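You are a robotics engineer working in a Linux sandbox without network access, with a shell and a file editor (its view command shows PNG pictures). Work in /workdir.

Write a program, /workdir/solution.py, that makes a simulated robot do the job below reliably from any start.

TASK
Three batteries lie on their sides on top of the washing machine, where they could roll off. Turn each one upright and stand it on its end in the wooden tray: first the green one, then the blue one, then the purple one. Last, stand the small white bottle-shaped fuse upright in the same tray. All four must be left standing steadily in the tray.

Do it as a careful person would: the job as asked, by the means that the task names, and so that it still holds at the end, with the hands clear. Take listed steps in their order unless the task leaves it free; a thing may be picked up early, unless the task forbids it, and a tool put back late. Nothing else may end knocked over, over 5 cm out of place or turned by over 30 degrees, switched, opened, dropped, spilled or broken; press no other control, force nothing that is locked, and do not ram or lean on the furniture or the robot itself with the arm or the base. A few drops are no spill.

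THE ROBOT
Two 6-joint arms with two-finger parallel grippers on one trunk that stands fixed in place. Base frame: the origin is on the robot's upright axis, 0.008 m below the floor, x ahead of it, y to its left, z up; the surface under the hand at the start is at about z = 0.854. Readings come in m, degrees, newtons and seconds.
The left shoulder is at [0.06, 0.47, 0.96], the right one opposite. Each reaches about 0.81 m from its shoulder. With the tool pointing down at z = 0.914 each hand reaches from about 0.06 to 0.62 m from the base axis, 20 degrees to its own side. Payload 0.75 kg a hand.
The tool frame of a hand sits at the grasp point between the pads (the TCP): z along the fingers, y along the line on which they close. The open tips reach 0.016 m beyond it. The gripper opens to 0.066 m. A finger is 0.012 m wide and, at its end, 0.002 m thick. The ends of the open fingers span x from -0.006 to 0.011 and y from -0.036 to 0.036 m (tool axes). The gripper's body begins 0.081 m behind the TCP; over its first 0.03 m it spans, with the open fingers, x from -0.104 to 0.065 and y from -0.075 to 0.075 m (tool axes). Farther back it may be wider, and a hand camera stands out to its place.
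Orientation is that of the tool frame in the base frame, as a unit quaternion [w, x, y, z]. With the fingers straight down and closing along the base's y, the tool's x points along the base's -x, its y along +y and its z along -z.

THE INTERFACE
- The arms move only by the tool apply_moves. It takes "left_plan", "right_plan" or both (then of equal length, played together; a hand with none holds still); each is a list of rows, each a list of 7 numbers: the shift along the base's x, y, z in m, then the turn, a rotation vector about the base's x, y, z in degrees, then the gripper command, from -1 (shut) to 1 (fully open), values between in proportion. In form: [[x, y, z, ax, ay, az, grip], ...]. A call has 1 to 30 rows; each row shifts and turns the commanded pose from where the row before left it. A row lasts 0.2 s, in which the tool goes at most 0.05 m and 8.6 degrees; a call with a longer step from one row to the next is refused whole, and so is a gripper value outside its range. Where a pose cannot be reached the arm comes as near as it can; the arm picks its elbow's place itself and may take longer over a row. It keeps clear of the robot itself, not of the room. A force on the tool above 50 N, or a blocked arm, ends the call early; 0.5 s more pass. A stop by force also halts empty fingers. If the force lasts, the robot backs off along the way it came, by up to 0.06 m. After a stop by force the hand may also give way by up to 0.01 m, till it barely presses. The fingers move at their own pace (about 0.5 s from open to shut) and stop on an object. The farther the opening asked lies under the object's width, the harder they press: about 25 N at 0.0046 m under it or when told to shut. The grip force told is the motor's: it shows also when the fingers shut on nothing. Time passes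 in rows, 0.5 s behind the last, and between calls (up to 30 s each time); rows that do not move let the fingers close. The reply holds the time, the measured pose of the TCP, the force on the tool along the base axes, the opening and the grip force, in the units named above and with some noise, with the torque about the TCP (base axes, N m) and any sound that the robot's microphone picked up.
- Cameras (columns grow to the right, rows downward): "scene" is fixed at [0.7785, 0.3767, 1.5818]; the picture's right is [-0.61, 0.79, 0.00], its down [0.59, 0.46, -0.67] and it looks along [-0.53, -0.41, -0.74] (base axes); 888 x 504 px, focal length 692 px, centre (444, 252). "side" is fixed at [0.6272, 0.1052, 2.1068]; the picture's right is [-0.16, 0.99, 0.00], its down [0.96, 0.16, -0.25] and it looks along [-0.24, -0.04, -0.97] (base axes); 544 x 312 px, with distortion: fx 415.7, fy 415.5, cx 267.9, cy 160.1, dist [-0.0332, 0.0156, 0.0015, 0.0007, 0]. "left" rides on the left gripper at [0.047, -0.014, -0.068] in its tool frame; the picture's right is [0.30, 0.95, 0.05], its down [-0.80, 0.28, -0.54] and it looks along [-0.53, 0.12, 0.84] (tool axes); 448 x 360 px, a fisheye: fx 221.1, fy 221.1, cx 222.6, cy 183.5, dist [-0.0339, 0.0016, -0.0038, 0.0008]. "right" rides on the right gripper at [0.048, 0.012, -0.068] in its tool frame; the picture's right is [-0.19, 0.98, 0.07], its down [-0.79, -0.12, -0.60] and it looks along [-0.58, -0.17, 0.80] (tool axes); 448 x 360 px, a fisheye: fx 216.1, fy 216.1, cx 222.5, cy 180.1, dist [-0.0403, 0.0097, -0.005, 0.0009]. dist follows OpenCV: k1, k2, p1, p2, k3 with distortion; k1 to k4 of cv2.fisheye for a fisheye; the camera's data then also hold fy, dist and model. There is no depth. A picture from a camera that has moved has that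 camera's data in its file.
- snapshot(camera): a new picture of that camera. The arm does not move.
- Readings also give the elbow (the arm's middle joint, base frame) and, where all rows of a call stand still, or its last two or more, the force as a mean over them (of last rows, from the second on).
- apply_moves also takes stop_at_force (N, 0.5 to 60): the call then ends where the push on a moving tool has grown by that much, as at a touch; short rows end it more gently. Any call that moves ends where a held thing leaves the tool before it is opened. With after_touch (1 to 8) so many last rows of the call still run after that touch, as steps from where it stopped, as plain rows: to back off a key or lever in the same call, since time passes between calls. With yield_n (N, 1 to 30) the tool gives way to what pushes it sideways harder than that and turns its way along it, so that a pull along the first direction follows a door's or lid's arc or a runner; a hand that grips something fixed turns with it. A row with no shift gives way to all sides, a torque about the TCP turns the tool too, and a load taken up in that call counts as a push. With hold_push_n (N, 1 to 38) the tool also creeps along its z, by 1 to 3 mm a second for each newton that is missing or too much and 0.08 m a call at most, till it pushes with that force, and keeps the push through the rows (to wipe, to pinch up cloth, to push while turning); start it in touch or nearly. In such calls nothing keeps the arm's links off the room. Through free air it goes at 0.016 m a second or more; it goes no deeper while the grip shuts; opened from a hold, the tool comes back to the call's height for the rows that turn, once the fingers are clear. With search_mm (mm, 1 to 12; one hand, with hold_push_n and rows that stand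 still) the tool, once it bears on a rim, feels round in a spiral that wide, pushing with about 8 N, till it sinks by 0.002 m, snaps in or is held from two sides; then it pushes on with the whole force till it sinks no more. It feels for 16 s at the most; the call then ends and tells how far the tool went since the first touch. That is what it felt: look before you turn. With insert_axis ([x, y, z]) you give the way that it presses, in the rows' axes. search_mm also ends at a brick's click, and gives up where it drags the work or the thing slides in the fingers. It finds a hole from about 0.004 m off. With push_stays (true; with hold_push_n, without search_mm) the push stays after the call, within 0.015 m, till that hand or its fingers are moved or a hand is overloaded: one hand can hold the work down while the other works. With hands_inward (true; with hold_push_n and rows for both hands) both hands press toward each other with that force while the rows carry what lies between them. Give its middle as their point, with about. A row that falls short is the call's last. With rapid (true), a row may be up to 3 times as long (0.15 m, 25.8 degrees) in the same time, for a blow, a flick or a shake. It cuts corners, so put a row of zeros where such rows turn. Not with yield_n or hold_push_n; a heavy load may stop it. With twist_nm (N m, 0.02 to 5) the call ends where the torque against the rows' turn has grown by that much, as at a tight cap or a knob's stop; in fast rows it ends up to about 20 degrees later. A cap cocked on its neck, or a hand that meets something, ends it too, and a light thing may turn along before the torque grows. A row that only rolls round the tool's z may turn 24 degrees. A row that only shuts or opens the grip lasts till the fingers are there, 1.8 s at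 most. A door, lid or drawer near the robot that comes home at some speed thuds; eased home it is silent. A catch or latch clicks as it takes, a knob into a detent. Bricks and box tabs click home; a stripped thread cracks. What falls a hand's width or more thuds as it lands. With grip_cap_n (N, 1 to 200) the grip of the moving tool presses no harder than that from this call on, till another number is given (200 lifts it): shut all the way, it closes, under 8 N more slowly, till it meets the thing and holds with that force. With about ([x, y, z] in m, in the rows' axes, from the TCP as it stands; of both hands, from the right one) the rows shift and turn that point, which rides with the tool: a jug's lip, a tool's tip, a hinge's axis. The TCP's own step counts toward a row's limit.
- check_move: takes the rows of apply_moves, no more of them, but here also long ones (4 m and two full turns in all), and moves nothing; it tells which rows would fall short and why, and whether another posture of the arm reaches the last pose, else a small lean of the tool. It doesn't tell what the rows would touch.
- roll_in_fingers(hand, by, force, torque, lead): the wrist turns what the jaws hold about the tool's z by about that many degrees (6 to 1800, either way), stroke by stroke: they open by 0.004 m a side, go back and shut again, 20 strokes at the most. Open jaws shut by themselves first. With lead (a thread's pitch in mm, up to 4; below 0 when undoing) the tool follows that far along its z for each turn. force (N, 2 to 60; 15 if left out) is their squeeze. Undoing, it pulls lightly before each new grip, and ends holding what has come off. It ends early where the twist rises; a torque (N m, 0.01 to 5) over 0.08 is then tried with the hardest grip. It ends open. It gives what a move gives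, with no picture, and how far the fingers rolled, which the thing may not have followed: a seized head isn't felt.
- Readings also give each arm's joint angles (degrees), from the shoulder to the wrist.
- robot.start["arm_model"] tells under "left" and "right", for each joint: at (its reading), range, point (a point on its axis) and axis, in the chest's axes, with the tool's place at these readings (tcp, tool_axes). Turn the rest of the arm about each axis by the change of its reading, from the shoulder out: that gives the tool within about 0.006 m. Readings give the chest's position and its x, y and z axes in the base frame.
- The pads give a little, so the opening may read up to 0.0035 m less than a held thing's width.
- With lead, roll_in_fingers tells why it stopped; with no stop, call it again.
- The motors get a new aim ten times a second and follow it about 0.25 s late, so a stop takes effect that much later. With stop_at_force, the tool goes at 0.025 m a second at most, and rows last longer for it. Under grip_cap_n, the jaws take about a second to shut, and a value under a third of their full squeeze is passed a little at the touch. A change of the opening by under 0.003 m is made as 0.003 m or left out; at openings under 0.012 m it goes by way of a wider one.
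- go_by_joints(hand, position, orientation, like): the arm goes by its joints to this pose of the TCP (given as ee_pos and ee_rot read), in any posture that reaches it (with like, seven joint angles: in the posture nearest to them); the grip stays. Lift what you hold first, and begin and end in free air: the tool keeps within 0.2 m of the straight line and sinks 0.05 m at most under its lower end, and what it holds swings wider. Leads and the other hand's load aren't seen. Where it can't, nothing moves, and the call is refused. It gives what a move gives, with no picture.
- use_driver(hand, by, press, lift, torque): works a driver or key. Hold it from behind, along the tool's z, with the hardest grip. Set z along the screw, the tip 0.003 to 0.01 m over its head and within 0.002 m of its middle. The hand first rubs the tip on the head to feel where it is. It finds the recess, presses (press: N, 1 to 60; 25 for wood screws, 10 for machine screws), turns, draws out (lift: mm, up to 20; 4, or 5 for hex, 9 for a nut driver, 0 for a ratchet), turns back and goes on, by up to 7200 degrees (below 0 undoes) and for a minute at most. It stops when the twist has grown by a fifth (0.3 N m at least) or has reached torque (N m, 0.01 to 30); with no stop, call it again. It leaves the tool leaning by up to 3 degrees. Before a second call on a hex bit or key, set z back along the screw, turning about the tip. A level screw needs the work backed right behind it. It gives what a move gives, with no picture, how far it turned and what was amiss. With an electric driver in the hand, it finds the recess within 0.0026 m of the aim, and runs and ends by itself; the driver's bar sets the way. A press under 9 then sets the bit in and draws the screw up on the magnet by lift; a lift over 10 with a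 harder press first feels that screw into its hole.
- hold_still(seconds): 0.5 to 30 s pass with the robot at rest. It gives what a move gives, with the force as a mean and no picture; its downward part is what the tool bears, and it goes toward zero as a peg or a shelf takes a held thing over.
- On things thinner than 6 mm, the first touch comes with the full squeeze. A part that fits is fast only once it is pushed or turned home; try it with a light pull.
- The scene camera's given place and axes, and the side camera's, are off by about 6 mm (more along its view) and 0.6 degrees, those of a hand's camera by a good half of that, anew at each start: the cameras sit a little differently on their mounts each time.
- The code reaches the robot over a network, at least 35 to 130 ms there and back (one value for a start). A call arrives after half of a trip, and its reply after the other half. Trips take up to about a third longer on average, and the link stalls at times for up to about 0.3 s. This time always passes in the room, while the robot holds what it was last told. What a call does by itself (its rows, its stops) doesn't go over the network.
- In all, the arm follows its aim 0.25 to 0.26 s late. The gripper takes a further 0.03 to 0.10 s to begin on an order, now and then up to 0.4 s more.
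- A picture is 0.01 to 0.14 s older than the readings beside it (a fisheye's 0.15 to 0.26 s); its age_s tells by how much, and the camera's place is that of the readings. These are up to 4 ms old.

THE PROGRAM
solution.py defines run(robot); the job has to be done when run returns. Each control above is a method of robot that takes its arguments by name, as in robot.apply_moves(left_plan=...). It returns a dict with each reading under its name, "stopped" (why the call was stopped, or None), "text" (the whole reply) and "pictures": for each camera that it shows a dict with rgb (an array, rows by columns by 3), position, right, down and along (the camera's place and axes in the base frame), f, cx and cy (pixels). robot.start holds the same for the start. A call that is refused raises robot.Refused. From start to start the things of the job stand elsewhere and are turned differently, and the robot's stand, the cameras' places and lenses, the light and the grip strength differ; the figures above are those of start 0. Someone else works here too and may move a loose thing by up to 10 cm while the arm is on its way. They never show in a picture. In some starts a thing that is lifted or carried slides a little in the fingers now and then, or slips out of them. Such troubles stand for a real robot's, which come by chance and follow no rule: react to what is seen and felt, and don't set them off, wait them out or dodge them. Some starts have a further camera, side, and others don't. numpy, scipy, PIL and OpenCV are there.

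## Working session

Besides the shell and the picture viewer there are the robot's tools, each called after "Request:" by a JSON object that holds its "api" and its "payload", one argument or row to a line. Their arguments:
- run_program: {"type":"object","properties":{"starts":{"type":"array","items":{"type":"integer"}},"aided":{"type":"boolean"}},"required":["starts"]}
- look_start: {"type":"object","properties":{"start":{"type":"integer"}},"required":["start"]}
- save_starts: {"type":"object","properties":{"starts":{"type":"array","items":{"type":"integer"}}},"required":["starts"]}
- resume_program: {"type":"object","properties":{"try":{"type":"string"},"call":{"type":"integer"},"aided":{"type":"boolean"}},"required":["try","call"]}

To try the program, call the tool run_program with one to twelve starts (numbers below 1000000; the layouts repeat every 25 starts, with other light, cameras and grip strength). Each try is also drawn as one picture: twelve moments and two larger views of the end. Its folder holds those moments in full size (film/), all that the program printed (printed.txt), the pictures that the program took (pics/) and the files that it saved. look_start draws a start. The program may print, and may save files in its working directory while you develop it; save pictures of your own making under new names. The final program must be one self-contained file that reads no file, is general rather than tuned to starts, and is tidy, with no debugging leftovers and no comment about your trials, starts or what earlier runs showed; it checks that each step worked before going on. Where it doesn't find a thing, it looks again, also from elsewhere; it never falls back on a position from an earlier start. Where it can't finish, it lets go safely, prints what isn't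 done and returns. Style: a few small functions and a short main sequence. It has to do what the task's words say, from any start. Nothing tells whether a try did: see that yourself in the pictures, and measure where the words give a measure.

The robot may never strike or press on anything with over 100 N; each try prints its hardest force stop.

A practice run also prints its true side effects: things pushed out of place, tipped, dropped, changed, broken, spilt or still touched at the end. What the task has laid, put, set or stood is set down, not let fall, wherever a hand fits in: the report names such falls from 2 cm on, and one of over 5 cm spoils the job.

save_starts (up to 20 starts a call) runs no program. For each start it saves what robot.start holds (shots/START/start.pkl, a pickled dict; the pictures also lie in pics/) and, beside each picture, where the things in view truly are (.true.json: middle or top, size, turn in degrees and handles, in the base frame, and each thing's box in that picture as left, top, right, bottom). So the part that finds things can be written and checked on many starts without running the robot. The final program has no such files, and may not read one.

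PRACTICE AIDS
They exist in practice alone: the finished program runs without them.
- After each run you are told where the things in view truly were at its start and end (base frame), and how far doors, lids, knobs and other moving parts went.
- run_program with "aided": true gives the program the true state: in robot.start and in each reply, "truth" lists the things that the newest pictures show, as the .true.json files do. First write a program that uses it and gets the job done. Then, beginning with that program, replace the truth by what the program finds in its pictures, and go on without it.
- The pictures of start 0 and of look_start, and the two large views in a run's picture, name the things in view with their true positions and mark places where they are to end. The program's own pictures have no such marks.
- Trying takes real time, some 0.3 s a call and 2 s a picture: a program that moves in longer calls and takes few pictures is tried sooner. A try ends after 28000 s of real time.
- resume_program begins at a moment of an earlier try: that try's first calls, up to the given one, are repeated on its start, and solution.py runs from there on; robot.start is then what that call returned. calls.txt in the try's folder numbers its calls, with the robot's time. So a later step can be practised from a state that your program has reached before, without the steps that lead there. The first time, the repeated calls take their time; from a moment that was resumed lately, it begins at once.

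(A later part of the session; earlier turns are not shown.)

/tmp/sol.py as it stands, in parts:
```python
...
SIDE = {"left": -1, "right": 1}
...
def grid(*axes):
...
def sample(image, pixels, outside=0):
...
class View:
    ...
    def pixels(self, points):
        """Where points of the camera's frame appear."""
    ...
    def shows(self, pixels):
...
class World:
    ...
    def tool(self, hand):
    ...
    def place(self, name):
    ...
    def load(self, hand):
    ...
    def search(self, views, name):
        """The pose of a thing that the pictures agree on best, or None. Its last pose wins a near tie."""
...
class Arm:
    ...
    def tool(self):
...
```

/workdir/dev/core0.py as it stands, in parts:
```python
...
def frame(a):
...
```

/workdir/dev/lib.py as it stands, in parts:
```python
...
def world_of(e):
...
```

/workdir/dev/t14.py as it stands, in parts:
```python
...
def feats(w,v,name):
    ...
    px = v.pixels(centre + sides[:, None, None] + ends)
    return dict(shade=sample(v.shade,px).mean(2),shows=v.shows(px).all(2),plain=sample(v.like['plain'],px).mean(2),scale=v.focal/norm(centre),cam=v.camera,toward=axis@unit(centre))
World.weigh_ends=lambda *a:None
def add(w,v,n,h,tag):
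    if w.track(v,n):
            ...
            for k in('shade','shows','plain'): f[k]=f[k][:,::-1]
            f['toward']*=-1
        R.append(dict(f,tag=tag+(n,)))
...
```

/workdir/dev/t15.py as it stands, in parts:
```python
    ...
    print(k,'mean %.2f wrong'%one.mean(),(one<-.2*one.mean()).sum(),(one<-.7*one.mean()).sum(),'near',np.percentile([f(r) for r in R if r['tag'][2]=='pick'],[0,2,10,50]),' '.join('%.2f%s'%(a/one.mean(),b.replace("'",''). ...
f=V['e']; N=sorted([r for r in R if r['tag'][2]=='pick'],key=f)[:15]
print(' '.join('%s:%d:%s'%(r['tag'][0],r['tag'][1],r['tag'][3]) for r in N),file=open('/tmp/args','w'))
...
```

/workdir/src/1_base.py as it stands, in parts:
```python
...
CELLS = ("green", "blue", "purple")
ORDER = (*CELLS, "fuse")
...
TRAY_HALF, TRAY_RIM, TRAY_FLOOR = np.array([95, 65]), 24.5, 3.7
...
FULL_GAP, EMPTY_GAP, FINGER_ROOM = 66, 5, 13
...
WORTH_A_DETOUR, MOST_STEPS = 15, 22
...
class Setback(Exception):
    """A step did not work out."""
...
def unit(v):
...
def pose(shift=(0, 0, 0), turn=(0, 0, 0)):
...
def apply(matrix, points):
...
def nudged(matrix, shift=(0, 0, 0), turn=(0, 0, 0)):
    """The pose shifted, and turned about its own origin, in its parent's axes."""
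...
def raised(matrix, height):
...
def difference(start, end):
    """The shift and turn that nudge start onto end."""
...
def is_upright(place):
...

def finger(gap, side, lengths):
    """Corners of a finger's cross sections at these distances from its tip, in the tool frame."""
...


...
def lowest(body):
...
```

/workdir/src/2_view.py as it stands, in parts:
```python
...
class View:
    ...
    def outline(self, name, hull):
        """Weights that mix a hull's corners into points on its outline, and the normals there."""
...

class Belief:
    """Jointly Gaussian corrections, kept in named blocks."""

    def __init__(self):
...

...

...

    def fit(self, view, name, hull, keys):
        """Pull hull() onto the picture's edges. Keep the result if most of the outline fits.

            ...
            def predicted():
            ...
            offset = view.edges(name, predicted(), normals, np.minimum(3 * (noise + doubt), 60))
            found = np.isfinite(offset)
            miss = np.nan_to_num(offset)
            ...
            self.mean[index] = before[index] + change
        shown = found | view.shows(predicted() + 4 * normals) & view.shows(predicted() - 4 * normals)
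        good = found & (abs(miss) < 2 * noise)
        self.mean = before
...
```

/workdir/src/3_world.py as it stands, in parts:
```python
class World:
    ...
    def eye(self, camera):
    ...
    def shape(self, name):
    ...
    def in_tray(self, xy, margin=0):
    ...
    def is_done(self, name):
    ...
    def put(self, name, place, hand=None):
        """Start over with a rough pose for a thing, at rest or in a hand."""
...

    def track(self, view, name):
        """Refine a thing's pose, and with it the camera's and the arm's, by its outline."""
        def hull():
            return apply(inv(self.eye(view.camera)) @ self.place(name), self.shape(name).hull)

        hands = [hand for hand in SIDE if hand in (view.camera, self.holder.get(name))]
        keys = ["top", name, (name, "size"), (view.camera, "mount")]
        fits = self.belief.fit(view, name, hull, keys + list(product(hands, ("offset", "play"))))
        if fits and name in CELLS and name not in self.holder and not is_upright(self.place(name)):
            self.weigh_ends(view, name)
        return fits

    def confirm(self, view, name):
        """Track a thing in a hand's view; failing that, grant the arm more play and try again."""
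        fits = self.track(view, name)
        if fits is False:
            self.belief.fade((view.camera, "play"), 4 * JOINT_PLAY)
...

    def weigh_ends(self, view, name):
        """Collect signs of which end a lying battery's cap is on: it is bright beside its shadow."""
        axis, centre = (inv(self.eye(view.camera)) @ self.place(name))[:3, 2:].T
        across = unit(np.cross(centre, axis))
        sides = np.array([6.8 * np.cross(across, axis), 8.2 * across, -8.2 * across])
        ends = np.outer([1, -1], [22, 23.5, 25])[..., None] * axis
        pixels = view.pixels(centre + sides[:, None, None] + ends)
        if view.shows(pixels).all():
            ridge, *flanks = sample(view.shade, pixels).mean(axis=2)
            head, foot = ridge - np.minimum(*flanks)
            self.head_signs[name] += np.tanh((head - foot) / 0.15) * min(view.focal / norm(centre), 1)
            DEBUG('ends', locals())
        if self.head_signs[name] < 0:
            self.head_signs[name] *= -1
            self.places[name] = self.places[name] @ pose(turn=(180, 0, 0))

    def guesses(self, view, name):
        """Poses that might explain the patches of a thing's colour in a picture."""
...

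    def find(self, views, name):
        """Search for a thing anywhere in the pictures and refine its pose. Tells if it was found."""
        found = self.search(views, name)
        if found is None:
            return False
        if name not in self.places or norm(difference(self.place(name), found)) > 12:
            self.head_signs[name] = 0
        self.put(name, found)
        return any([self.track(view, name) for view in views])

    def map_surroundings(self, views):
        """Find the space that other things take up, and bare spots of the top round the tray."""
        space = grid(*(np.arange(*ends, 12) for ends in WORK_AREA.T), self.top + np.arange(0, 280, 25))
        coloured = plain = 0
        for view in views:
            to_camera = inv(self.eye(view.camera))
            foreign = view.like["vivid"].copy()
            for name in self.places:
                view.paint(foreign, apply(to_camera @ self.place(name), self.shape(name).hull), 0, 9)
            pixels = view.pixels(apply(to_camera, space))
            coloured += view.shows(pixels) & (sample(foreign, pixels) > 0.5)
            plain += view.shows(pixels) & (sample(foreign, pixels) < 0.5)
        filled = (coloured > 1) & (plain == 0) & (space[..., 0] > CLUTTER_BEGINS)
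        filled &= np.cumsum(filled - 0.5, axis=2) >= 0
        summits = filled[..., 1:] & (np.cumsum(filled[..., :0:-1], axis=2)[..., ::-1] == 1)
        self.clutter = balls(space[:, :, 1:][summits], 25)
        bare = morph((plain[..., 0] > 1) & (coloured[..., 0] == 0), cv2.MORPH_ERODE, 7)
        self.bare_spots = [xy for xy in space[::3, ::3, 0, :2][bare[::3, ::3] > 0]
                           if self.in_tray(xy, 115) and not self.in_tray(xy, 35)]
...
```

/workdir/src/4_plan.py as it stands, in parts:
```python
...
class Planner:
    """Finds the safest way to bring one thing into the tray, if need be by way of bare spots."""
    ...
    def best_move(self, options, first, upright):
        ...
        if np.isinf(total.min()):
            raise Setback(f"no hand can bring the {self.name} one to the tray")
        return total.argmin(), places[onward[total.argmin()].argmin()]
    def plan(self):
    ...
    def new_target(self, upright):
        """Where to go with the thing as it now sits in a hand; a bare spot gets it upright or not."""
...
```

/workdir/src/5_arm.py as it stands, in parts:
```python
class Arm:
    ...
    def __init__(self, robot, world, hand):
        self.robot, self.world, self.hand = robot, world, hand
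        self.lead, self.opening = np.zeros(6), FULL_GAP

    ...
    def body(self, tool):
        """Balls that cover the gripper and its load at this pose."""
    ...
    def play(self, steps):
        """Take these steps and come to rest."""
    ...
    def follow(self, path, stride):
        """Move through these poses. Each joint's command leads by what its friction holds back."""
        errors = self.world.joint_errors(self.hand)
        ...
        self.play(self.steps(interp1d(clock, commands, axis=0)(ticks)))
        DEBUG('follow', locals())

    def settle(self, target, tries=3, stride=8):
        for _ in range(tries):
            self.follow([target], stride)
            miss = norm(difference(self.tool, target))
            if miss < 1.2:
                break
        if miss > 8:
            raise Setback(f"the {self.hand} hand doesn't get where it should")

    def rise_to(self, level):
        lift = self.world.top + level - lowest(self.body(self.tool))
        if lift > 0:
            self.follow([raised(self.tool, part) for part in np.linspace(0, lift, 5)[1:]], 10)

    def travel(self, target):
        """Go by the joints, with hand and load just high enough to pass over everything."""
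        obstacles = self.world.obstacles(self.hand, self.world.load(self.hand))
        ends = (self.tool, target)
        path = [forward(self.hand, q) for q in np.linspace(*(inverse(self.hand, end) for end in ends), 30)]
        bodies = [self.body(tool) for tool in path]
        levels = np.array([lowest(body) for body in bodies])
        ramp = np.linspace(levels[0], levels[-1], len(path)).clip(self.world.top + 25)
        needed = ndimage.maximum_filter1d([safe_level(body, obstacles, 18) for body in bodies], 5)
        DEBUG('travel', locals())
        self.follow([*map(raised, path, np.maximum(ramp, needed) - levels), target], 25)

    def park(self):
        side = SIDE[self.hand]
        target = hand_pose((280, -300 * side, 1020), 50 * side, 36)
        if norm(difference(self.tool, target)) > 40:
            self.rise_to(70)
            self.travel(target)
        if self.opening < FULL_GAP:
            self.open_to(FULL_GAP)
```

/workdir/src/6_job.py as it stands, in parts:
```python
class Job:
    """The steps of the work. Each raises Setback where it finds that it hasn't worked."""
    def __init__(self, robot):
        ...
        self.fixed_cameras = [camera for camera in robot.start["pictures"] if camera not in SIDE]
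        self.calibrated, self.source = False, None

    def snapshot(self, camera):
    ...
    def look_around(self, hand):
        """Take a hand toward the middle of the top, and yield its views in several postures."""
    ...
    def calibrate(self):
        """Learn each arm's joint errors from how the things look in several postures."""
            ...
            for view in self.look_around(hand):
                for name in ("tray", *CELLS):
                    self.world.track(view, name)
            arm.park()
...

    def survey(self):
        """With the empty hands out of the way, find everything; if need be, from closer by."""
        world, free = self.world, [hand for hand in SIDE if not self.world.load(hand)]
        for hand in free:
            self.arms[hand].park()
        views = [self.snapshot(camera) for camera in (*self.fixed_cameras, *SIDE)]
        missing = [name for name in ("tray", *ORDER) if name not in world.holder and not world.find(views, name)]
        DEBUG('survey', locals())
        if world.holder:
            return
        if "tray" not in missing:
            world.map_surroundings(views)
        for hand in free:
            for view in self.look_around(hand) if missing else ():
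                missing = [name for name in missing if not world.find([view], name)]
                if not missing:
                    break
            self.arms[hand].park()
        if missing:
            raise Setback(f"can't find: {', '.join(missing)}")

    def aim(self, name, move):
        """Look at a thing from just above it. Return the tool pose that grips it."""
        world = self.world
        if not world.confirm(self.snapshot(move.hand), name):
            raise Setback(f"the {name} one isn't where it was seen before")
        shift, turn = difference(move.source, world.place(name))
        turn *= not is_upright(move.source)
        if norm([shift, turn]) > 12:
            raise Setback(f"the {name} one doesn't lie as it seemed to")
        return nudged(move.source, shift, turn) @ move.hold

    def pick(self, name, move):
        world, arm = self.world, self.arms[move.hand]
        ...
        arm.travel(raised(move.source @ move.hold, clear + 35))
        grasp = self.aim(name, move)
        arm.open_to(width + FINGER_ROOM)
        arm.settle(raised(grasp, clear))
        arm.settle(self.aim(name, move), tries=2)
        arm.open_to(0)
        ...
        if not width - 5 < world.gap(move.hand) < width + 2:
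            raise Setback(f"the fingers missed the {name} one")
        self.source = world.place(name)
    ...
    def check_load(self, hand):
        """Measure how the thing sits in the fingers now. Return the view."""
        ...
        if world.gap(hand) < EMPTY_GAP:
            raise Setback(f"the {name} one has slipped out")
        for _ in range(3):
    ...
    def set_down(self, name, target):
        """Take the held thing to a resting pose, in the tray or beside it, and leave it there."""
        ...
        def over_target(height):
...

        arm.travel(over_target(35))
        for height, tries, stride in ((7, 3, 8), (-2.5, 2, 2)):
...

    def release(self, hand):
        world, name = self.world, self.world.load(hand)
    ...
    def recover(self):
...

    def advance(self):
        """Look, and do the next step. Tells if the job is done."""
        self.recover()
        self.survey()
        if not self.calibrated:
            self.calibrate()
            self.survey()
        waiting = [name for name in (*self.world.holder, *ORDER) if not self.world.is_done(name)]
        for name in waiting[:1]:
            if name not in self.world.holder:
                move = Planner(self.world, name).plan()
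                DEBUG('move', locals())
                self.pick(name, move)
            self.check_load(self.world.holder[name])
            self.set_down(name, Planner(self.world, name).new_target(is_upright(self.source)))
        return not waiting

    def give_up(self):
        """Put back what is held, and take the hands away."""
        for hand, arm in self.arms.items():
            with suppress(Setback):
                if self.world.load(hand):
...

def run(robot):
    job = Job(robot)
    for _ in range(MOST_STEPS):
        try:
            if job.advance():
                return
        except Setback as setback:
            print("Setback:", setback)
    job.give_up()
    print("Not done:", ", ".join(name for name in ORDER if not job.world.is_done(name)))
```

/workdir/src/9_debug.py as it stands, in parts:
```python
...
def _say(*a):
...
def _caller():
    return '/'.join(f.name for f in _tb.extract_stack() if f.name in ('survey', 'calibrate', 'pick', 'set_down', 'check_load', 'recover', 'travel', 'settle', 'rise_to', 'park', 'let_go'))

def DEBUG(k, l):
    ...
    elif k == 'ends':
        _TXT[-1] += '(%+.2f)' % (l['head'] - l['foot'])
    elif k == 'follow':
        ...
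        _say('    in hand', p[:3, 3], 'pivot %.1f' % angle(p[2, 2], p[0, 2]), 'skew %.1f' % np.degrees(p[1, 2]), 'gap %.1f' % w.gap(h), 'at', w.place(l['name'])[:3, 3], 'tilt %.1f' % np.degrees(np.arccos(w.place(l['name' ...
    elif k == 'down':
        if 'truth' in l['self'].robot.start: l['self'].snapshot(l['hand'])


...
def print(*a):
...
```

View /workdir/pics/a.png

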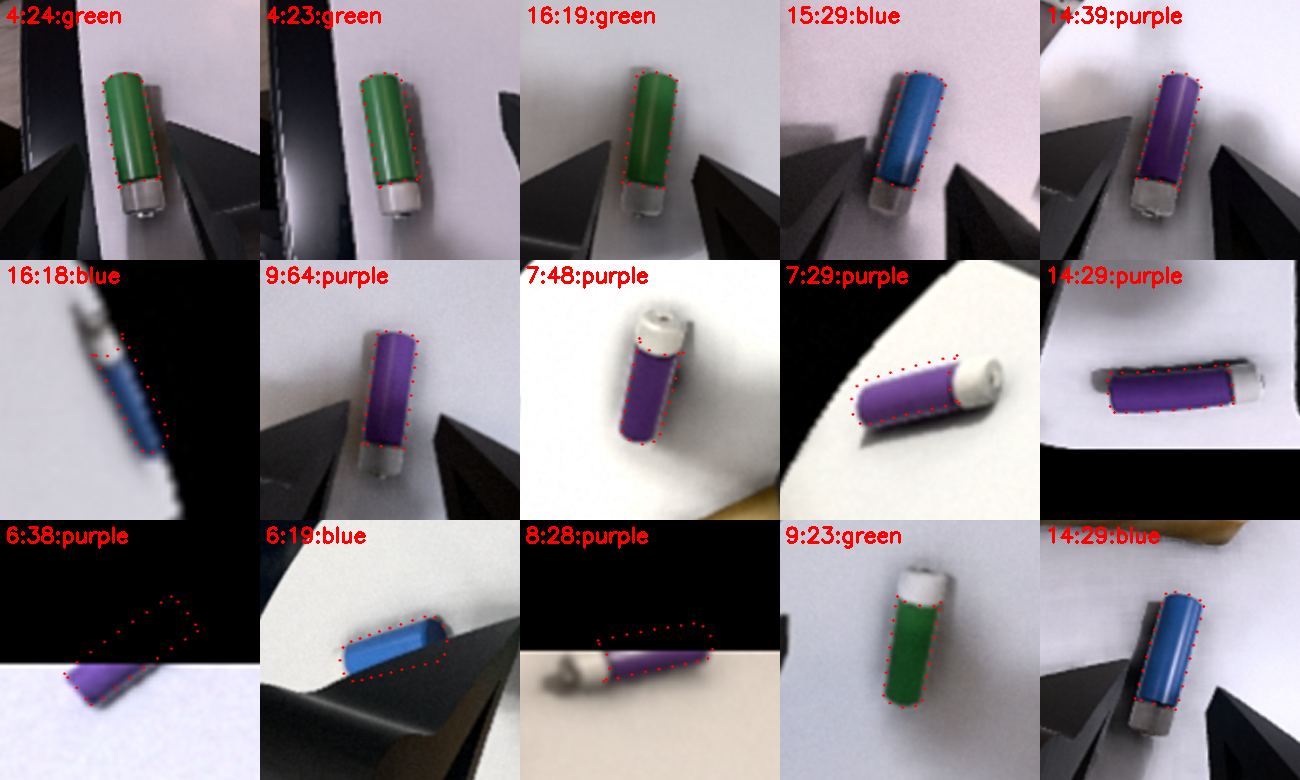

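```bash
cd /workdir/dev; python3 - <<'E'
s=open('t14.py').read()
s=s.replace("    return dict(shade","""    G=grid(np.arange(19,36.1,.75),np.arange(-12,12.1,.75)); P=np.array([v.pixels(centre+s*G[...,:1]*axis+G[...,1:]*across) for s in(1,-1)])
    return dict(patch=sample(v.shade,P),grad=sample(np.hypot(*np.gradient(v.rgb.mean(axis=2))),P),pshows=v.shows(P),pplain=sample(v.like['plain'],P),pvivid=sample(v.like['vivid'],P),shade""")
open('t14.py','w').write(s)
E
(python3 t14.py s 009_start{1,3,4,6} 010_start7 & python3 t14.py r 010_start{8,9,10,11,12,13,14,15,16}; wait)
python3 - <<'E'
s=open('t15.py').read()
s=s[:s.index("f=V['e']")]
s=s.replace("V=dict(",'''AX=np.arange(19,36.1,.75);AC=np.arange(-12,12.1,.75)
def rough(a0,a1,wd,n,sc=.3,rel=0):
    m=np.ix_([0,1],(AX>=a0)&(AX<=a1),abs(AC)<=wd)
    def f(r):
        g=r['grad']/np.exp(rel*r['patch'].clip(-1.2))
        e=np.log(n+(g*r['pshows'])[m]).mean((1,2)); return np.tanh((e[0]-e[1])/sc)
    return f
def sides(a0,a1,n,sc=.5,how=0):
    def f(r):
        p=np.exp(r['patch']/2)[:,(AX>=a0)&(AX<=a1)].mean(1); d=abs(np.gradient(p,axis=1))
        l,rr=d[:,abs(AC+7)<=1.6].max(1),d[:,abs(AC-7)<=1.6].max(1)
        e=np.log(n+np.minimum(l,rr)) if how else (np.log(n+l)+np.log(n+rr))/2
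        return np.tanh((e[0]-e[1])/sc)
    return f
def lin(r):
    b=np.exp(r['shade']/2); c=(b[0]-b[1:].min(0))*r['plain'].min(0)
    return np.tanh((c[0]-c[1])/.07)
S=lambda *F:(lambda r:np.mean([f(r) for f in F]))
V=dict(old=old,lin=lin,r1=rough(23,31,8,.003),r2=rough(24,32,8,.003,rel=1),r3=rough(26,32,6,.003,rel=1),r4=rough(27,32,5,.01,rel=1),s1=sides(22,28,.002),s2=sides(22,28,.002,how=1),s3=sides(24,29,.002,how=1),
 c1=S(lin,rough(26,32,6,.003,rel=1)),c2=S(lin,sides(23,28,.002,how=1)),c3=S(lin,rough(26,32,6,.003,rel=1),sides(23,28,.002,how=1)))
V0=dict(''')
open('t15.py','w').write(s)
E
python3 t15.py
```

```text
449
759
old mean 0.66 wrong 42 34 near [-1.    0.    0.    0.98] -0.88(15,purple) -0.67(010_start13,blue) -0.51(13,blue) 0.00(009_start3,blue) 0.00(010_start15,purple)
lin mean 0.70 wrong 88 60 near [-1.   -0.83 -0.06  0.94] -0.98(14,purple) -0.05(3,blue) 0.16(15,purple) 0.40(39,purple) 0.66(35,purple)
r1 mean 0.45 wrong 307 285 near [-1.   -1.   -0.17  0.99] -6.49(010_start13,blue) -5.34(19,blue) -5.27(4,green) -5.07(31,blue) -4.97(21,purple)
r2 mean 0.47 wrong 309 291 near [-1.   -1.    0.26  1.  ] -6.26(010_start13,blue) -5.09(4,green) -5.04(19,blue) -4.90(38,green) -4.88(31,blue)
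r3 mean 0.47 wrong 309 298 near [-1.   -1.   -0.01  1.  ] -6.20(010_start13,blue) -5.01(4,green) -4.93(38,green) -4.90(19,blue) -4.80(31,blue)
r4 mean 0.46 wrong 311 295 near [-1.   -1.    0.21  1.  ] -6.32(010_start13,blue) -5.01(38,green) -5.00(4,green) -4.84(21,purple) -4.80(37,blue)
s1 mean 0.34 wrong 356 324 near [-1.   -0.98 -0.41  0.99] -7.87(010_start13,blue) -6.84(32,green) -6.63(21,purple) -6.50(29,purple) -6.35(12,blue)
s2 mean 0.25 wrong 417 387 near [-1.   -0.98 -0.76  0.98] -13.78(009_start3,blue) -9.05(32,green) -9.04(010_start13,blue) -8.27(21,purple) -8.08(12,blue)
s3 mean 0.38 wrong 333 300 near [-1.   -0.95 -0.08  0.99] -8.08(009_start3,blue) -6.03(32,green) -5.67(37,blue) -5.59(31,blue) -5.59(16,purple)
c1 mean 0.59 wrong 111 53 near [-0.5  -0.47  0.06  0.94] -1.85(14,purple) -1.49(39,purple) -1.31(3,blue) -1.25(010_start13,blue) -0.86(34,blue)
c2 mean 0.53 wrong 103 48 near [-0.5  -0.34  0.09  0.89] -2.22(009_start3,blue) -2.20(14,purple) -0.80(39,purple) -0.63(35,purple) -0.60(34,blue)
c3 mean 0.51 wrong 245 93 near [-0.67 -0.45  0.31  0.9 ] -2.49(14,purple) -2.21(010_start13,blue) -1.88(39,purple) -1.56(21,purple) -1.48(31,blue)
```

```bash
cd /workdir/dev; cat >> t15.py <<'E'
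import cv2
f=V['r3']; B=[r for r in R if f(r)<-.5]; rng=np.random.default_rng(0); B=[B[i] for i in rng.choice(len(B),48)]
ims=[np.pad(cv2.resize(np.exp(np.r_[r['patch'][0,::-1],np.zeros((1,33))-3,r['patch'][1]]),None,fx=2,fy=2),3) for r in B]
cv2.imwrite('/workdir/pics/a.png',np.uint8((np.vstack([np.hstack(ims[i:i+16]) for i in(0,16,32)])*210).clip(0,255)))
E
python3 t15.py >/dev/null
```

```text
(no output)
```

View /workdir/pics/a.png

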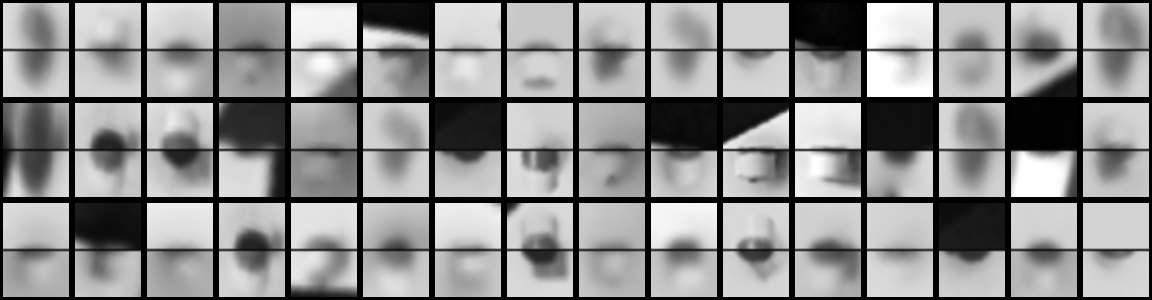

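```bash
cd /workdir/dev; sed -i "s/            f\['toward'\]\*=-1/            f['toward']*=-1\n            for k in('patch','grad','pshows','pplain','pvivid'): f[k]=f[k][::-1]/" t14.py
(python3 t14.py s 009_start{1,3,4,6} 010_start7 & python3 t14.py r 010_start{8,9,10,11,12,13,14,15,16}; wait); python3 t15.py
```

```text
449
759
old mean 0.66 wrong 42 34 near [-1.    0.    0.    0.98] -0.88(15,purple) -0.67(010_start13,blue) -0.51(13,blue) 0.00(009_start3,blue) 0.00(010_start15,purple)
lin mean 0.70 wrong 88 60 near [-1.   -0.83 -0.06  0.94] -0.98(14,purple) -0.05(3,blue) 0.16(15,purple) 0.40(39,purple) 0.66(35,purple)
r1 mean 0.66 wrong 175 142 near [-1.   -1.   -0.17  0.99] -1.13(18,blue) -0.98(23,blue) -0.32(27,purple) -0.23(28,blue) -0.14(10,green)
r2 mean 0.68 wrong 175 150 near [-1.   -1.    0.26  1.  ] -2.13(18,blue) -0.50(25,green) -0.45(10,green) -0.30(11,blue) -0.29(27,purple)
r3 mean 0.69 wrong 173 151 near [-1.   -1.   -0.01  1.  ] -1.93(18,blue) -0.56(25,green) -0.43(23,blue) -0.34(11,blue) -0.22(28,blue)
r4 mean 0.68 wrong 176 156 near [-1.   -1.    0.21  1.  ] -1.49(18,blue) -0.60(23,blue) -0.60(25,green) -0.35(11,blue) -0.20(28,blue)
s1 mean 0.50 wrong 238 193 near [-1.   -1.   -0.48  0.99] -4.00(009_start3,blue) -2.03(21,blue) -1.88(3,blue) -1.55(18,blue) -1.39(010_start16,green)
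s2 mean 0.39 wrong 313 260 near [-1.   -0.99 -0.76  0.98] -8.86(009_start3,blue) -4.18(21,blue) -3.95(010_start13,purple) -3.65(010_start10,green) -3.60(33,green)
s3 mean 0.57 wrong 195 141 near [-1.   -0.99 -0.36  0.99] -5.37(009_start3,blue) -2.27(3,blue) -2.08(010_start11,blue) -1.49(0,blue) -1.43(010_start16,green)
c1 mean 0.70 wrong 70 37 near [-1.   -0.5   0.08  0.94] 0.16(18,blue) 0.25(15,purple) 0.25(11,blue) 0.57(14,purple) 0.58(009_start4,blue)
c2 mean 0.61 wrong 70 38 near [-1.   -0.47  0.08  0.89] -1.90(009_start3,blue) -1.12(3,blue) -0.30(15,purple) 0.22(11,blue) 0.59(13,purple)
c3 mean 0.64 wrong 113 33 near [-1.   -0.65  0.33  0.9 ] -0.08(15,purple) 0.02(11,blue) 0.07(3,blue) 0.09(18,blue) 0.73(21,blue)
```

```bash
cd /workdir/dev; cat > t16.py <<'E'
import pickle,numpy as np,collections,cv2
from scipy import ndimage as nd
np.set_printoptions(precision=2,suppress=True,linewidth=200)
R=pickle.load(open('/tmp/pols.pkl','rb'))+pickle.load(open('/tmp/polr.pkl','rb'))
AX=np.arange(19,36.1,.75);AC=np.arange(-12,12.1,.75)
for r in R:
    k=2*int(np.ceil(2.5/r['scale']/.75))+1
    r['in']=np.array([nd.minimum_filter(p,k,mode='nearest') for p in r['pplain']])
def ridge(c0=.09,dark=-.5):
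    def f(r):
        c=r['shade'][0]-r['shade'][1:].min(0)
        e=np.where(r['plain'][0]>.6,np.tanh((c-c0)/.15)*r['shows'].all(0),dark)
        return (e[0]-e[1])/1.3
    return f
def rough(a0,a1,wd,n,sc=.3,rel=1,mask='in'):
    m=np.ix_([0,1],(AX>=a0)&(AX<=a1),abs(AC)<=wd)
    def f(r):
        g=r['grad']/np.exp(rel*r['patch'].clip(-1.2))
        e=np.log(n+(g*r[mask])[m]).mean((1,2)); return np.tanh((e[0]-e[1])/sc)
    return f
S=lambda *F:(lambda r:np.mean([f(r) for f in F]))
V=dict(ridge=ridge(),r3=rough(26,32,6,.003),r4=rough(24,32,8,.003),r5=rough(24,32,8,.01,.5),r6=rough(24,32,8,.01,.5,mask='pplain'),c1=S(ridge(),rough(26,32,6,.003)),c2=S(ridge(),rough(24,32,8,.01,.5)),c3=S(ridge(),rough(24,32,8,.01,.5,mask='pplain')),c4=S(ridge(),rough(26,32,6,.01,.5,mask='pplain')))
for k,f in V.items():
    A=collections.defaultdict(list)
    for r in R:
        t=r['tag']
        if isinstance(t[0],int) or t[1]<15: A[t[0],t[-1]].append(f(r)*min(r['scale'],1)*(1-r['toward']**2))
    s=sorted((sum(v),str(t)) for t,v in A.items()); one=np.array([f(r) for r in R])
    print(k,'mean %.2f wrong'%one.mean(),(one<-.2*one.mean()).sum(),(one<-.7*one.mean()).sum(),'near',np.percentile([f(r) for r in R if r['tag'][2]=='pick'],[0,2,10,50]),' '.join('%.2f%s'%(a/one.mean(),b.replace("'",'').replace(' ','')) for a,b in s[:5]))
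E
python3 t16.py
```

```text
ridge mean 0.71 wrong 63 21 near [-1.15 -0.08  0.27  1.01] -0.51(14,purple) 0.11(39,purple) 0.36(15,purple) 0.45(13,green) 0.57(11,blue)
r3 mean 0.63 wrong 205 188 near [-1.   -1.   -0.99  1.  ] -4.47(009_start4,blue) -2.13(29,blue) -1.51(23,blue) -1.48(010_start9,purple) -0.98(18,blue)
r4 mean 0.61 wrong 219 195 near [-1.   -1.   -0.95  1.  ] -4.60(009_start4,blue) -2.01(010_start9,purple) -1.24(23,blue) -1.16(18,blue) -0.54(14,blue)
r5 mean 0.60 wrong 198 150 near [-0.99 -0.97 -0.59  0.94] -3.72(009_start4,blue) -1.68(010_start9,purple) -0.75(23,blue) -0.61(18,blue) -0.40(29,blue)
r6 mean 0.63 wrong 175 133 near [-1.   -1.   -0.08  0.95] -1.29(18,blue) -0.77(0,blue) -0.33(10,green) -0.13(15,purple) 0.05(010_start9,purple)
c1 mean 0.67 wrong 118 43 near [-1.07 -0.5  -0.05  0.94] -1.31(009_start4,blue) -0.25(29,blue) 0.23(23,blue) 0.29(11,blue) 0.30(13,green)
c2 mean 0.66 wrong 90 27 near [-1.06 -0.47  0.13  0.88] -0.89(009_start4,blue) 0.32(13,green) 0.33(11,blue) 0.33(15,purple) 0.58(29,blue)
c3 mean 0.67 wrong 88 37 near [-1.07 -0.5   0.27  0.88] 0.13(15,purple) 0.33(14,purple) 0.36(11,blue) 0.60(010_start8,green) 0.61(0,blue)
c4 mean 0.68 wrong 94 39 near [-1.07 -0.5   0.39  0.92] 0.27(15,purple) 0.31(11,blue) 0.42(14,purple) 0.47(0,blue) 0.64(12,green)
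```

```bash
cd /workdir/dev; cat > t17.py <<'E'
from lib import *
for run in sorted(x.split('/')[-1] for a in sys.argv[1:] for x in glob.glob('/workdir/runs/'+a)):
    L=pickle.load(open(f'/workdir/runs/{run}/log.pkl','rb')); S=[e for e in L if e['kind']=='snap']; known=[]; o=[]; lastheld=-9
    for i,e in enumerate(S[:90]):
        w=world_of(e); H=[w.place(n)[:2,3] for n in w.holder]
        for t in e['truth'] or []:
            if 'centre' not in t: continue
            p=np.array(t['centre'][:2])*1000; K=[norm(p-q) for n,q in known if n==t['name']]
            if i>3 and K and min(K)>8 and not any(norm(p-h)<25 for h in H):
                o.append('#%d t%.0f %s %s by>=%.0f hand %.0f/%.0f'%(i,w.reading['time'],e['where'][:8],t['name'].split()[-1],min(K),*[norm(w.tool(h)[:3,3]-np.array(t['centre'])*1000) for h in SIDE]))
            known.append((t['name'],p))
    print(run,'; '.join(o))
E
python3 t17.py '008*' '009*' '010*'; cd ..; cat runs/009*/trace.txt runs/010_start{7,8,9,10,14,15,16}/trace.txt | grep -E "(travel|rise_to) [lr] rows" | python3 -c "
import sys,re,numpy as np
E=[(np.linalg.norm([float(x) for x in re.search(r'err \[(.*?)\]',l)[1].split()]),l.strip()) for l in sys.stdin]
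for e in sorted(E)[-6:]: print(e[1])"
```

```text
008_start1 
008_start3 #18 t77 pick cell by>=60 hand 577/77
008_start4 
008_start5 #28 t112 pick cell by>=74 hand 102/703
009_start1 #28 t115 pick cell by>=85 hand 112/565
009_start3 
009_start4 #18 t72 pick cell by>=60 hand 451/79
009_start6 #10 t46 calibrat fuse by>=94 hand 498/125
010_start10 
010_start11 
010_start12 
010_start13 #4 t13 calibrat beaker by>=276 hand 441/689; #31 t137 set_down cell by>=27 hand 117/470; #31 t137 set_down tray by>=30 hand 96/503
010_start14 #7 t24 calibrat plasters by>=219 hand 440/525
010_start15 
010_start16 
010_start7 #38 t172 pick fuse by>=99 hand 81/303
010_start8 
010_start9 #18 t73 pick cell by>=86 hand 98/550
survey/park/travel l rows 19 err [1.8 -0.5 13.3] [-2.6 -0.5 0.9]
survey/park/travel r rows 18 err [0.9 3.1 13.1] [1.2 -2.1 0.1]
survey/park/rise_to r rows 7 err [-0.6 -0.3 -13.5] [-0.6 1.2 -0.0]
survey/park/rise_to l rows 9 err [0.4 0.7 -13.6] [0.5 1.5 0.7]
survey/park/rise_to l rows 8 err [-0.9 2.1 -15.1] [1.2 1.2 -0.0]
survey/park/rise_to l rows 7 err [-1.0 0.8 -15.6] [0.9 1.1 -0.5]
```

```bash
cd /workdir; cat > dev/ed.py <<'E'
def sub(p,a,b):
    p='/workdir/src/'+p; s=open(p).read(); assert s.count(a)==1,(p,s.count(a),a); open(p,'w').write(s.replace(a,b))
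def block(p,a,z,b):
    p='/workdir/src/'+p; s=open(p).read(); i=s.index(a); j=s.index(z,i+1) if z else len(s); open(p,'w').write(s[:i]+b+s[j:])
E
cd dev; python3 - <<'E'
from ed import *
sub('2_view.py','def fit(self, view, name, hull, keys):','def fit(self, view, name, hull, keys, exposed=lambda points: True):')
sub('2_view.py','found = np.isfinite(offset)','found = np.isfinite(offset) & exposed(points)')
sub('2_view.py','''        shown = found | view.shows(predicted() + 4 * normals) & view.shows(predicted() - 4 * normals)
''','''        both_sides = view.shows(predicted() + np.multiply.outer([4, -4], normals)).all(axis=0)
        shown = found | both_sides & exposed(points)
''')
sub('2_view.py','''

class Belief:''','''
    def cap_sign(self, centre, axis):
        """Whether a sleeve has a cap at the axis' end: a pale thing beside its shadow, with edges."""
        across = unit(np.cross(centre, axis))
        sides = np.array([6.8 * np.cross(across, axis), 8.2 * across, -8.2 * across])
        pixels = self.pixels(centre + sides[:, None] + np.outer([22, 23.5, 25], axis))
        ridge, *flanks = sample(self.shade, pixels).mean(axis=1)
        stands_out = np.tanh((ridge - min(flanks) - 0.09) / 0.15) * self.shows(pixels).all()
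        pale = sample(self.like["plain"], pixels[0]).mean() > 0.6
        patch = self.pixels(centre + grid(np.arange(26, 33), np.arange(-6, 7)) @ [axis, across])
        contrast = np.hypot(*np.gradient(self.shade)) * self.like["plain"]
        return np.array([stands_out if pale else -0.5, np.log(0.01 + sample(contrast, patch)).mean()])


class Belief:''')
block('3_world.py','    def weigh_ends','    def guesses','''    def weigh_ends(self, view, name):
        """Collect signs of which end a lying battery's cap is on."""
        axis, centre = (inv(self.eye(view.camera)) @ self.place(name))[:3, 2:].T
        ridge, edges = view.cap_sign(centre, axis) - view.cap_sign(centre, -axis)
        weight = min(view.focal / norm(centre), 1) * (1 - (axis @ unit(centre)) ** 2)
        self.head_signs[name] += weight * (0.4 * ridge + 0.5 * np.tanh(2 * edges))
        DEBUG('ends', locals())
        if self.head_signs[name] < 0:
            self.swap_ends(name)

    def swap_ends(self, name):
        self.head_signs[name] = abs(self.head_signs[name])
        self.places[name] = self.places[name] @ pose(turn=(180, 0, 0))

''')
block('3_world.py','    def track','    def confirm','''    def track(self, view, name):
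        """Refine a thing's pose, and with it the camera's and the arm's, by its outline."""
        def hull():
            return apply(inv(self.eye(view.camera)) @ self.place(name), self.shape(name).hull)

        def exposed(points):
            return name == "tray" or seen_over_rim(inv(self.place("tray")) @ self.eye(view.camera), points)

        hands = [hand for hand in SIDE if hand in (view.camera, self.holder.get(name))]
        keys = ["top", name, (name, "size"), (view.camera, "mount"), *product(hands, ("offset", "play"))]
        fits = self.belief.fit(view, name, hull, keys, exposed)
        if fits and name in CELLS and name not in self.holder and not is_upright(self.place(name)):
            self.weigh_ends(view, name)
        return fits

''')
block('3_world.py','    def find','    def map_surroundings','''    def find(self, views, name):
        """Search for a thing anywhere in the pictures and refine its pose. Tells if it was found."""
        found = self.search(views, name)
        if found is None:
            return False
        last = self.place(name) if name in self.places else found
        contents = [other for other in ORDER if name == "tray" and self.is_done(other)]
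        if name not in self.places or norm(difference(last, found)) > 12:
            self.head_signs[name] = 0
        self.put(name, found)
        if not any([self.track(view, name) for view in views]):
            self.put(name, last)
            return False
        for other in contents:
            self.put(other, self.place(name) @ inv(last) @ self.place(other))
        return True

    def find_all(self, views, names):
        """Find these things, the tray first. Return those that are still missing."""
        if "tray" in names and not self.find(views, "tray"):
            return names
        return [name for name in names if name != "tray" and not self.find(views, name)]

    def seems_moved(self, views, name):
        found = self.search(views, name)
        return found is not None and 20 < norm(found[:2, 3] - self.place(name)[:2, 3]) < 130

''')
sub('1_base.py','''def finger(gap''','''def seen_over_rim(eye, points):
    """Which points of a camera's frame no wall of the tray hides; eye is in the tray's frame."""
    points, origin = apply(eye, points), eye[:3, 3]
    share = (TRAY_RIM + 3 - points[:, 2:]) / (origin[2] - points[:, 2:])
    ends = np.array([points, points + (origin - points) * share.clip(0)])
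    return np.equal(*np.all(abs(ends[..., :2]) < TRAY_HALF - 4, axis=2))


def finger(gap''')

sub('5_arm.py','self.lead, self.opening = np.zeros(6), FULL_GAP','self.lead, self.shortfall, self.opening = np.zeros(6), np.zeros(6), FULL_GAP')
sub('5_arm.py','''"""Move through these poses. Each joint's command leads by what its friction holds back."""''','''"""Move through these poses, and return by how much the last one is missed.

        Each joint's command leads by what its friction holds back.
        """''')
block('5_arm.py',"        DEBUG('follow'",'    def travel','''        DEBUG('follow', locals())
        miss = np.r_[difference(self.tool, path[-1])]
        self.shortfall += miss
        return norm(miss)

    def ease_off(self):
        """Take back most of what the command has run ahead of a hand that was held up."""
        shortfall, self.shortfall = self.shortfall, np.zeros(6)
        if norm(shortfall) > 6:
            self.play([-shortfall / 5] * 4)

    def settle(self, target, tries=3):
        for _ in range(tries):
            miss = self.follow([target], 8)
            if miss < 1.2:
                break
        if miss > 8:
            raise Setback(f"the {self.hand} hand doesn't get where it should")

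    def touch_down(self, target):
        """Lower the load until it bears on something. Return how far above the target that is."""
        lag = 0
        for step in range(5):
            aim = raised(self.tool if step else target, -2.5)
            self.follow([aim], 2.5)
            lag += self.tool[2, 3] - aim[2, 3]
            height = self.tool[2, 3] - target[2, 3]
            if lag > np.clip(2 + 2 * height, 2, 14):
                break
        self.ease_off()
        return height

    def rise_to(self, level):
        self.ease_off()
        for _ in range(2):
            lift = self.world.top + level - lowest(self.body(self.tool))
            if lift > 8:
                self.follow([raised(self.tool, part) for part in np.linspace(0, lift, 5)[1:]], 10)
                self.shortfall *= 0

''')
sub('5_arm.py','''        obstacles = self.world.obstacles(self.hand, self.world.load(self.hand))
''','''        self.rise_to(25)
        obstacles = self.world.obstacles(self.hand, self.world.load(self.hand))
''')
sub('5_arm.py','''        self.follow([*map(raised, path, np.maximum(ramp, needed) - levels), target], 25)
''','''        if self.follow([*map(raised, path, np.maximum(ramp, needed) - levels), target], 25) > 25:
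            raise Setback(f"the {self.hand} hand was held up on its way")
        self.shortfall *= 0
''')

block('6_job.py','    def survey','    def aim','''    def survey(self):
        """With the empty hands out of the way, find everything; if need be, from closer by.

        Returns what can't be found.
        """
        world, free = self.world, [hand for hand in SIDE if not self.world.load(hand)]
        for hand in free:
            self.arms[hand].park()
        views = [self.snapshot(camera) for camera in (*self.fixed_cameras, *SIDE)]
        missing = world.find_all(views, [name for name in ("tray", *ORDER) if name not in world.holder])
        DEBUG('survey', locals())
        if "tray" not in missing and not world.holder:
            world.map_surroundings(views)
        for hand in SIDE:
            if missing and not world.holder:
                for view in self.look_around(hand):
                    if not (missing := world.find_all([view], missing)):
                        break
                self.arms[hand].park()
        return missing

    def check_others(self, name, view):
        """Before a hand goes down, see that nothing else has been moved since the last survey."""
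        views = [view, *map(self.snapshot, self.fixed_cameras)]
        for other in self.world.places.keys() - self.rechecked - {name}:
            if self.world.seems_moved(views, other):
                self.rechecked.add(other)
                raise Setback(f"{other}: seems to have been moved")

''')
sub('6_job.py','self.calibrated, self.source = False, None','self.calibrated, self.source, self.rechecked = False, None, set()')
block('6_job.py','    def aim','    def pick','''    def aim(self, name, move, view):
        """The tool pose that grips a thing, going by a view from just above it."""
        if not self.world.confirm(view, name):
            raise Setback(f"{name}: isn't where it was seen before")
        shift, turn = difference(move.source, self.world.place(name))
        turn *= not is_upright(move.source)
        if norm([shift, turn]) > 12:
            raise Setback(f"{name}: doesn't lie as it seemed to")
        return nudged(move.source, shift, turn) @ move.hold

''')
sub('6_job.py','''        grasp = self.aim(name, move)
''','''        view = self.snapshot(move.hand)
        self.check_others(name, view)
        grasp = self.aim(name, move, view)
''')
sub('6_job.py','self.aim(name, move), tries=2','self.aim(name, move, self.snapshot(move.hand)), tries=2')
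block('6_job.py','        arm.travel(over_target(35))','    def release','''        def look():
            view = self.check_load(hand)
            if world.confirm(view, "tray") is False and world.in_tray(target[:2, 3]):
                raise Setback("tray: isn't where it was seen before")
            return view

        arm.travel(over_target(38))
        self.check_others(name, look())
        arm.settle(over_target(14))
        look()
        early = arm.touch_down(over_target(0))
        DEBUG('down', locals())
        if early > 9:
            if name in CELLS and is_upright(target):
                world.swap_ends(name)
            raise Setback(f"{name}: touches down too early")
        self.release(hand)
        self.rechecked.clear()

''')
block('6_job.py','    def advance','    def give_up','''    def advance(self):
        """Look, and do the next step. Tells if the job is done."""
        world = self.world
        self.recover()
        missing = self.survey()
        if not self.calibrated and "tray" not in missing:
            self.calibrate()
            missing = self.survey()
        waiting = [name for name in (*world.holder, *ORDER) if not world.is_done(name)]
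        if set(missing) & {"tray", *(waiting[:1] or ORDER)}:
            raise Setback(f"{', '.join(missing)}: not to be seen")
        for name in waiting[:1]:
            if name not in world.holder:
                move = Planner(world, name).plan()
                DEBUG('move', locals())
                self.pick(name, move)
            self.check_load(world.holder[name])
            self.set_down(name, Planner(world, name).new_target(is_upright(self.source)))
        return not waiting

''')
sub('6_job.py','''                for name in ("tray", *CELLS):
''','''                for name in sorted(self.world.places.keys() - {"fuse"}, reverse=True):
''')
block('6_job.py','def run(robot)',None,'''def run(robot):
    job, setbacks = Job(robot), []
    for _ in range(MOST_STEPS):
        try:
            if job.advance():
                return
        except Setback as setback:
            print("Setback -", setback)
            setbacks.append(str(setback))
            if setbacks.count(str(setback)) > 3:
                break
    job.give_up()
    print("Not done:", ", ".join(name for name in ORDER if not job.world.is_done(name)) or "the last check")
''')
sub('6_job.py','f"the fingers missed the {name} one"','f"{name}: the fingers missed it"')
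sub('6_job.py','f"the {name} one has slipped out"','f"{name}: has slipped out"')
sub('4_plan.py','f"no hand can bring the {self.name} one to the tray"','f"{self.name}: no hand can bring it to the tray"')
sub('9_debug.py',"'(%+.2f)' % (l['head'] - l['foot'])","'(%+.1f%+.1f)' % (l['ridge'], l['edges'])")
sub('9_debug.py',"'let_go'","'give_up', 'touch_down', 'check_others'")
sub('9_debug.py',"    elif k == 'down':\n","    elif k == 'down':\n        _say('    early %.1f' % l['early'])\n")
E
python3 build.py; grep -n "def park" -A12 ../src/5_arm.py
```

```text
1148 lines
111:    def park(self):
112-        side = SIDE[self.hand]
113-        target = hand_pose((280, -300 * side, 1020), 50 * side, 36)
114-        if norm(difference(self.tool, target)) > 40:
115-            self.rise_to(70)
116-            self.travel(target)
117-        if self.opening < FULL_GAP:
118-            self.open_to(FULL_GAP)
119-
120-
```

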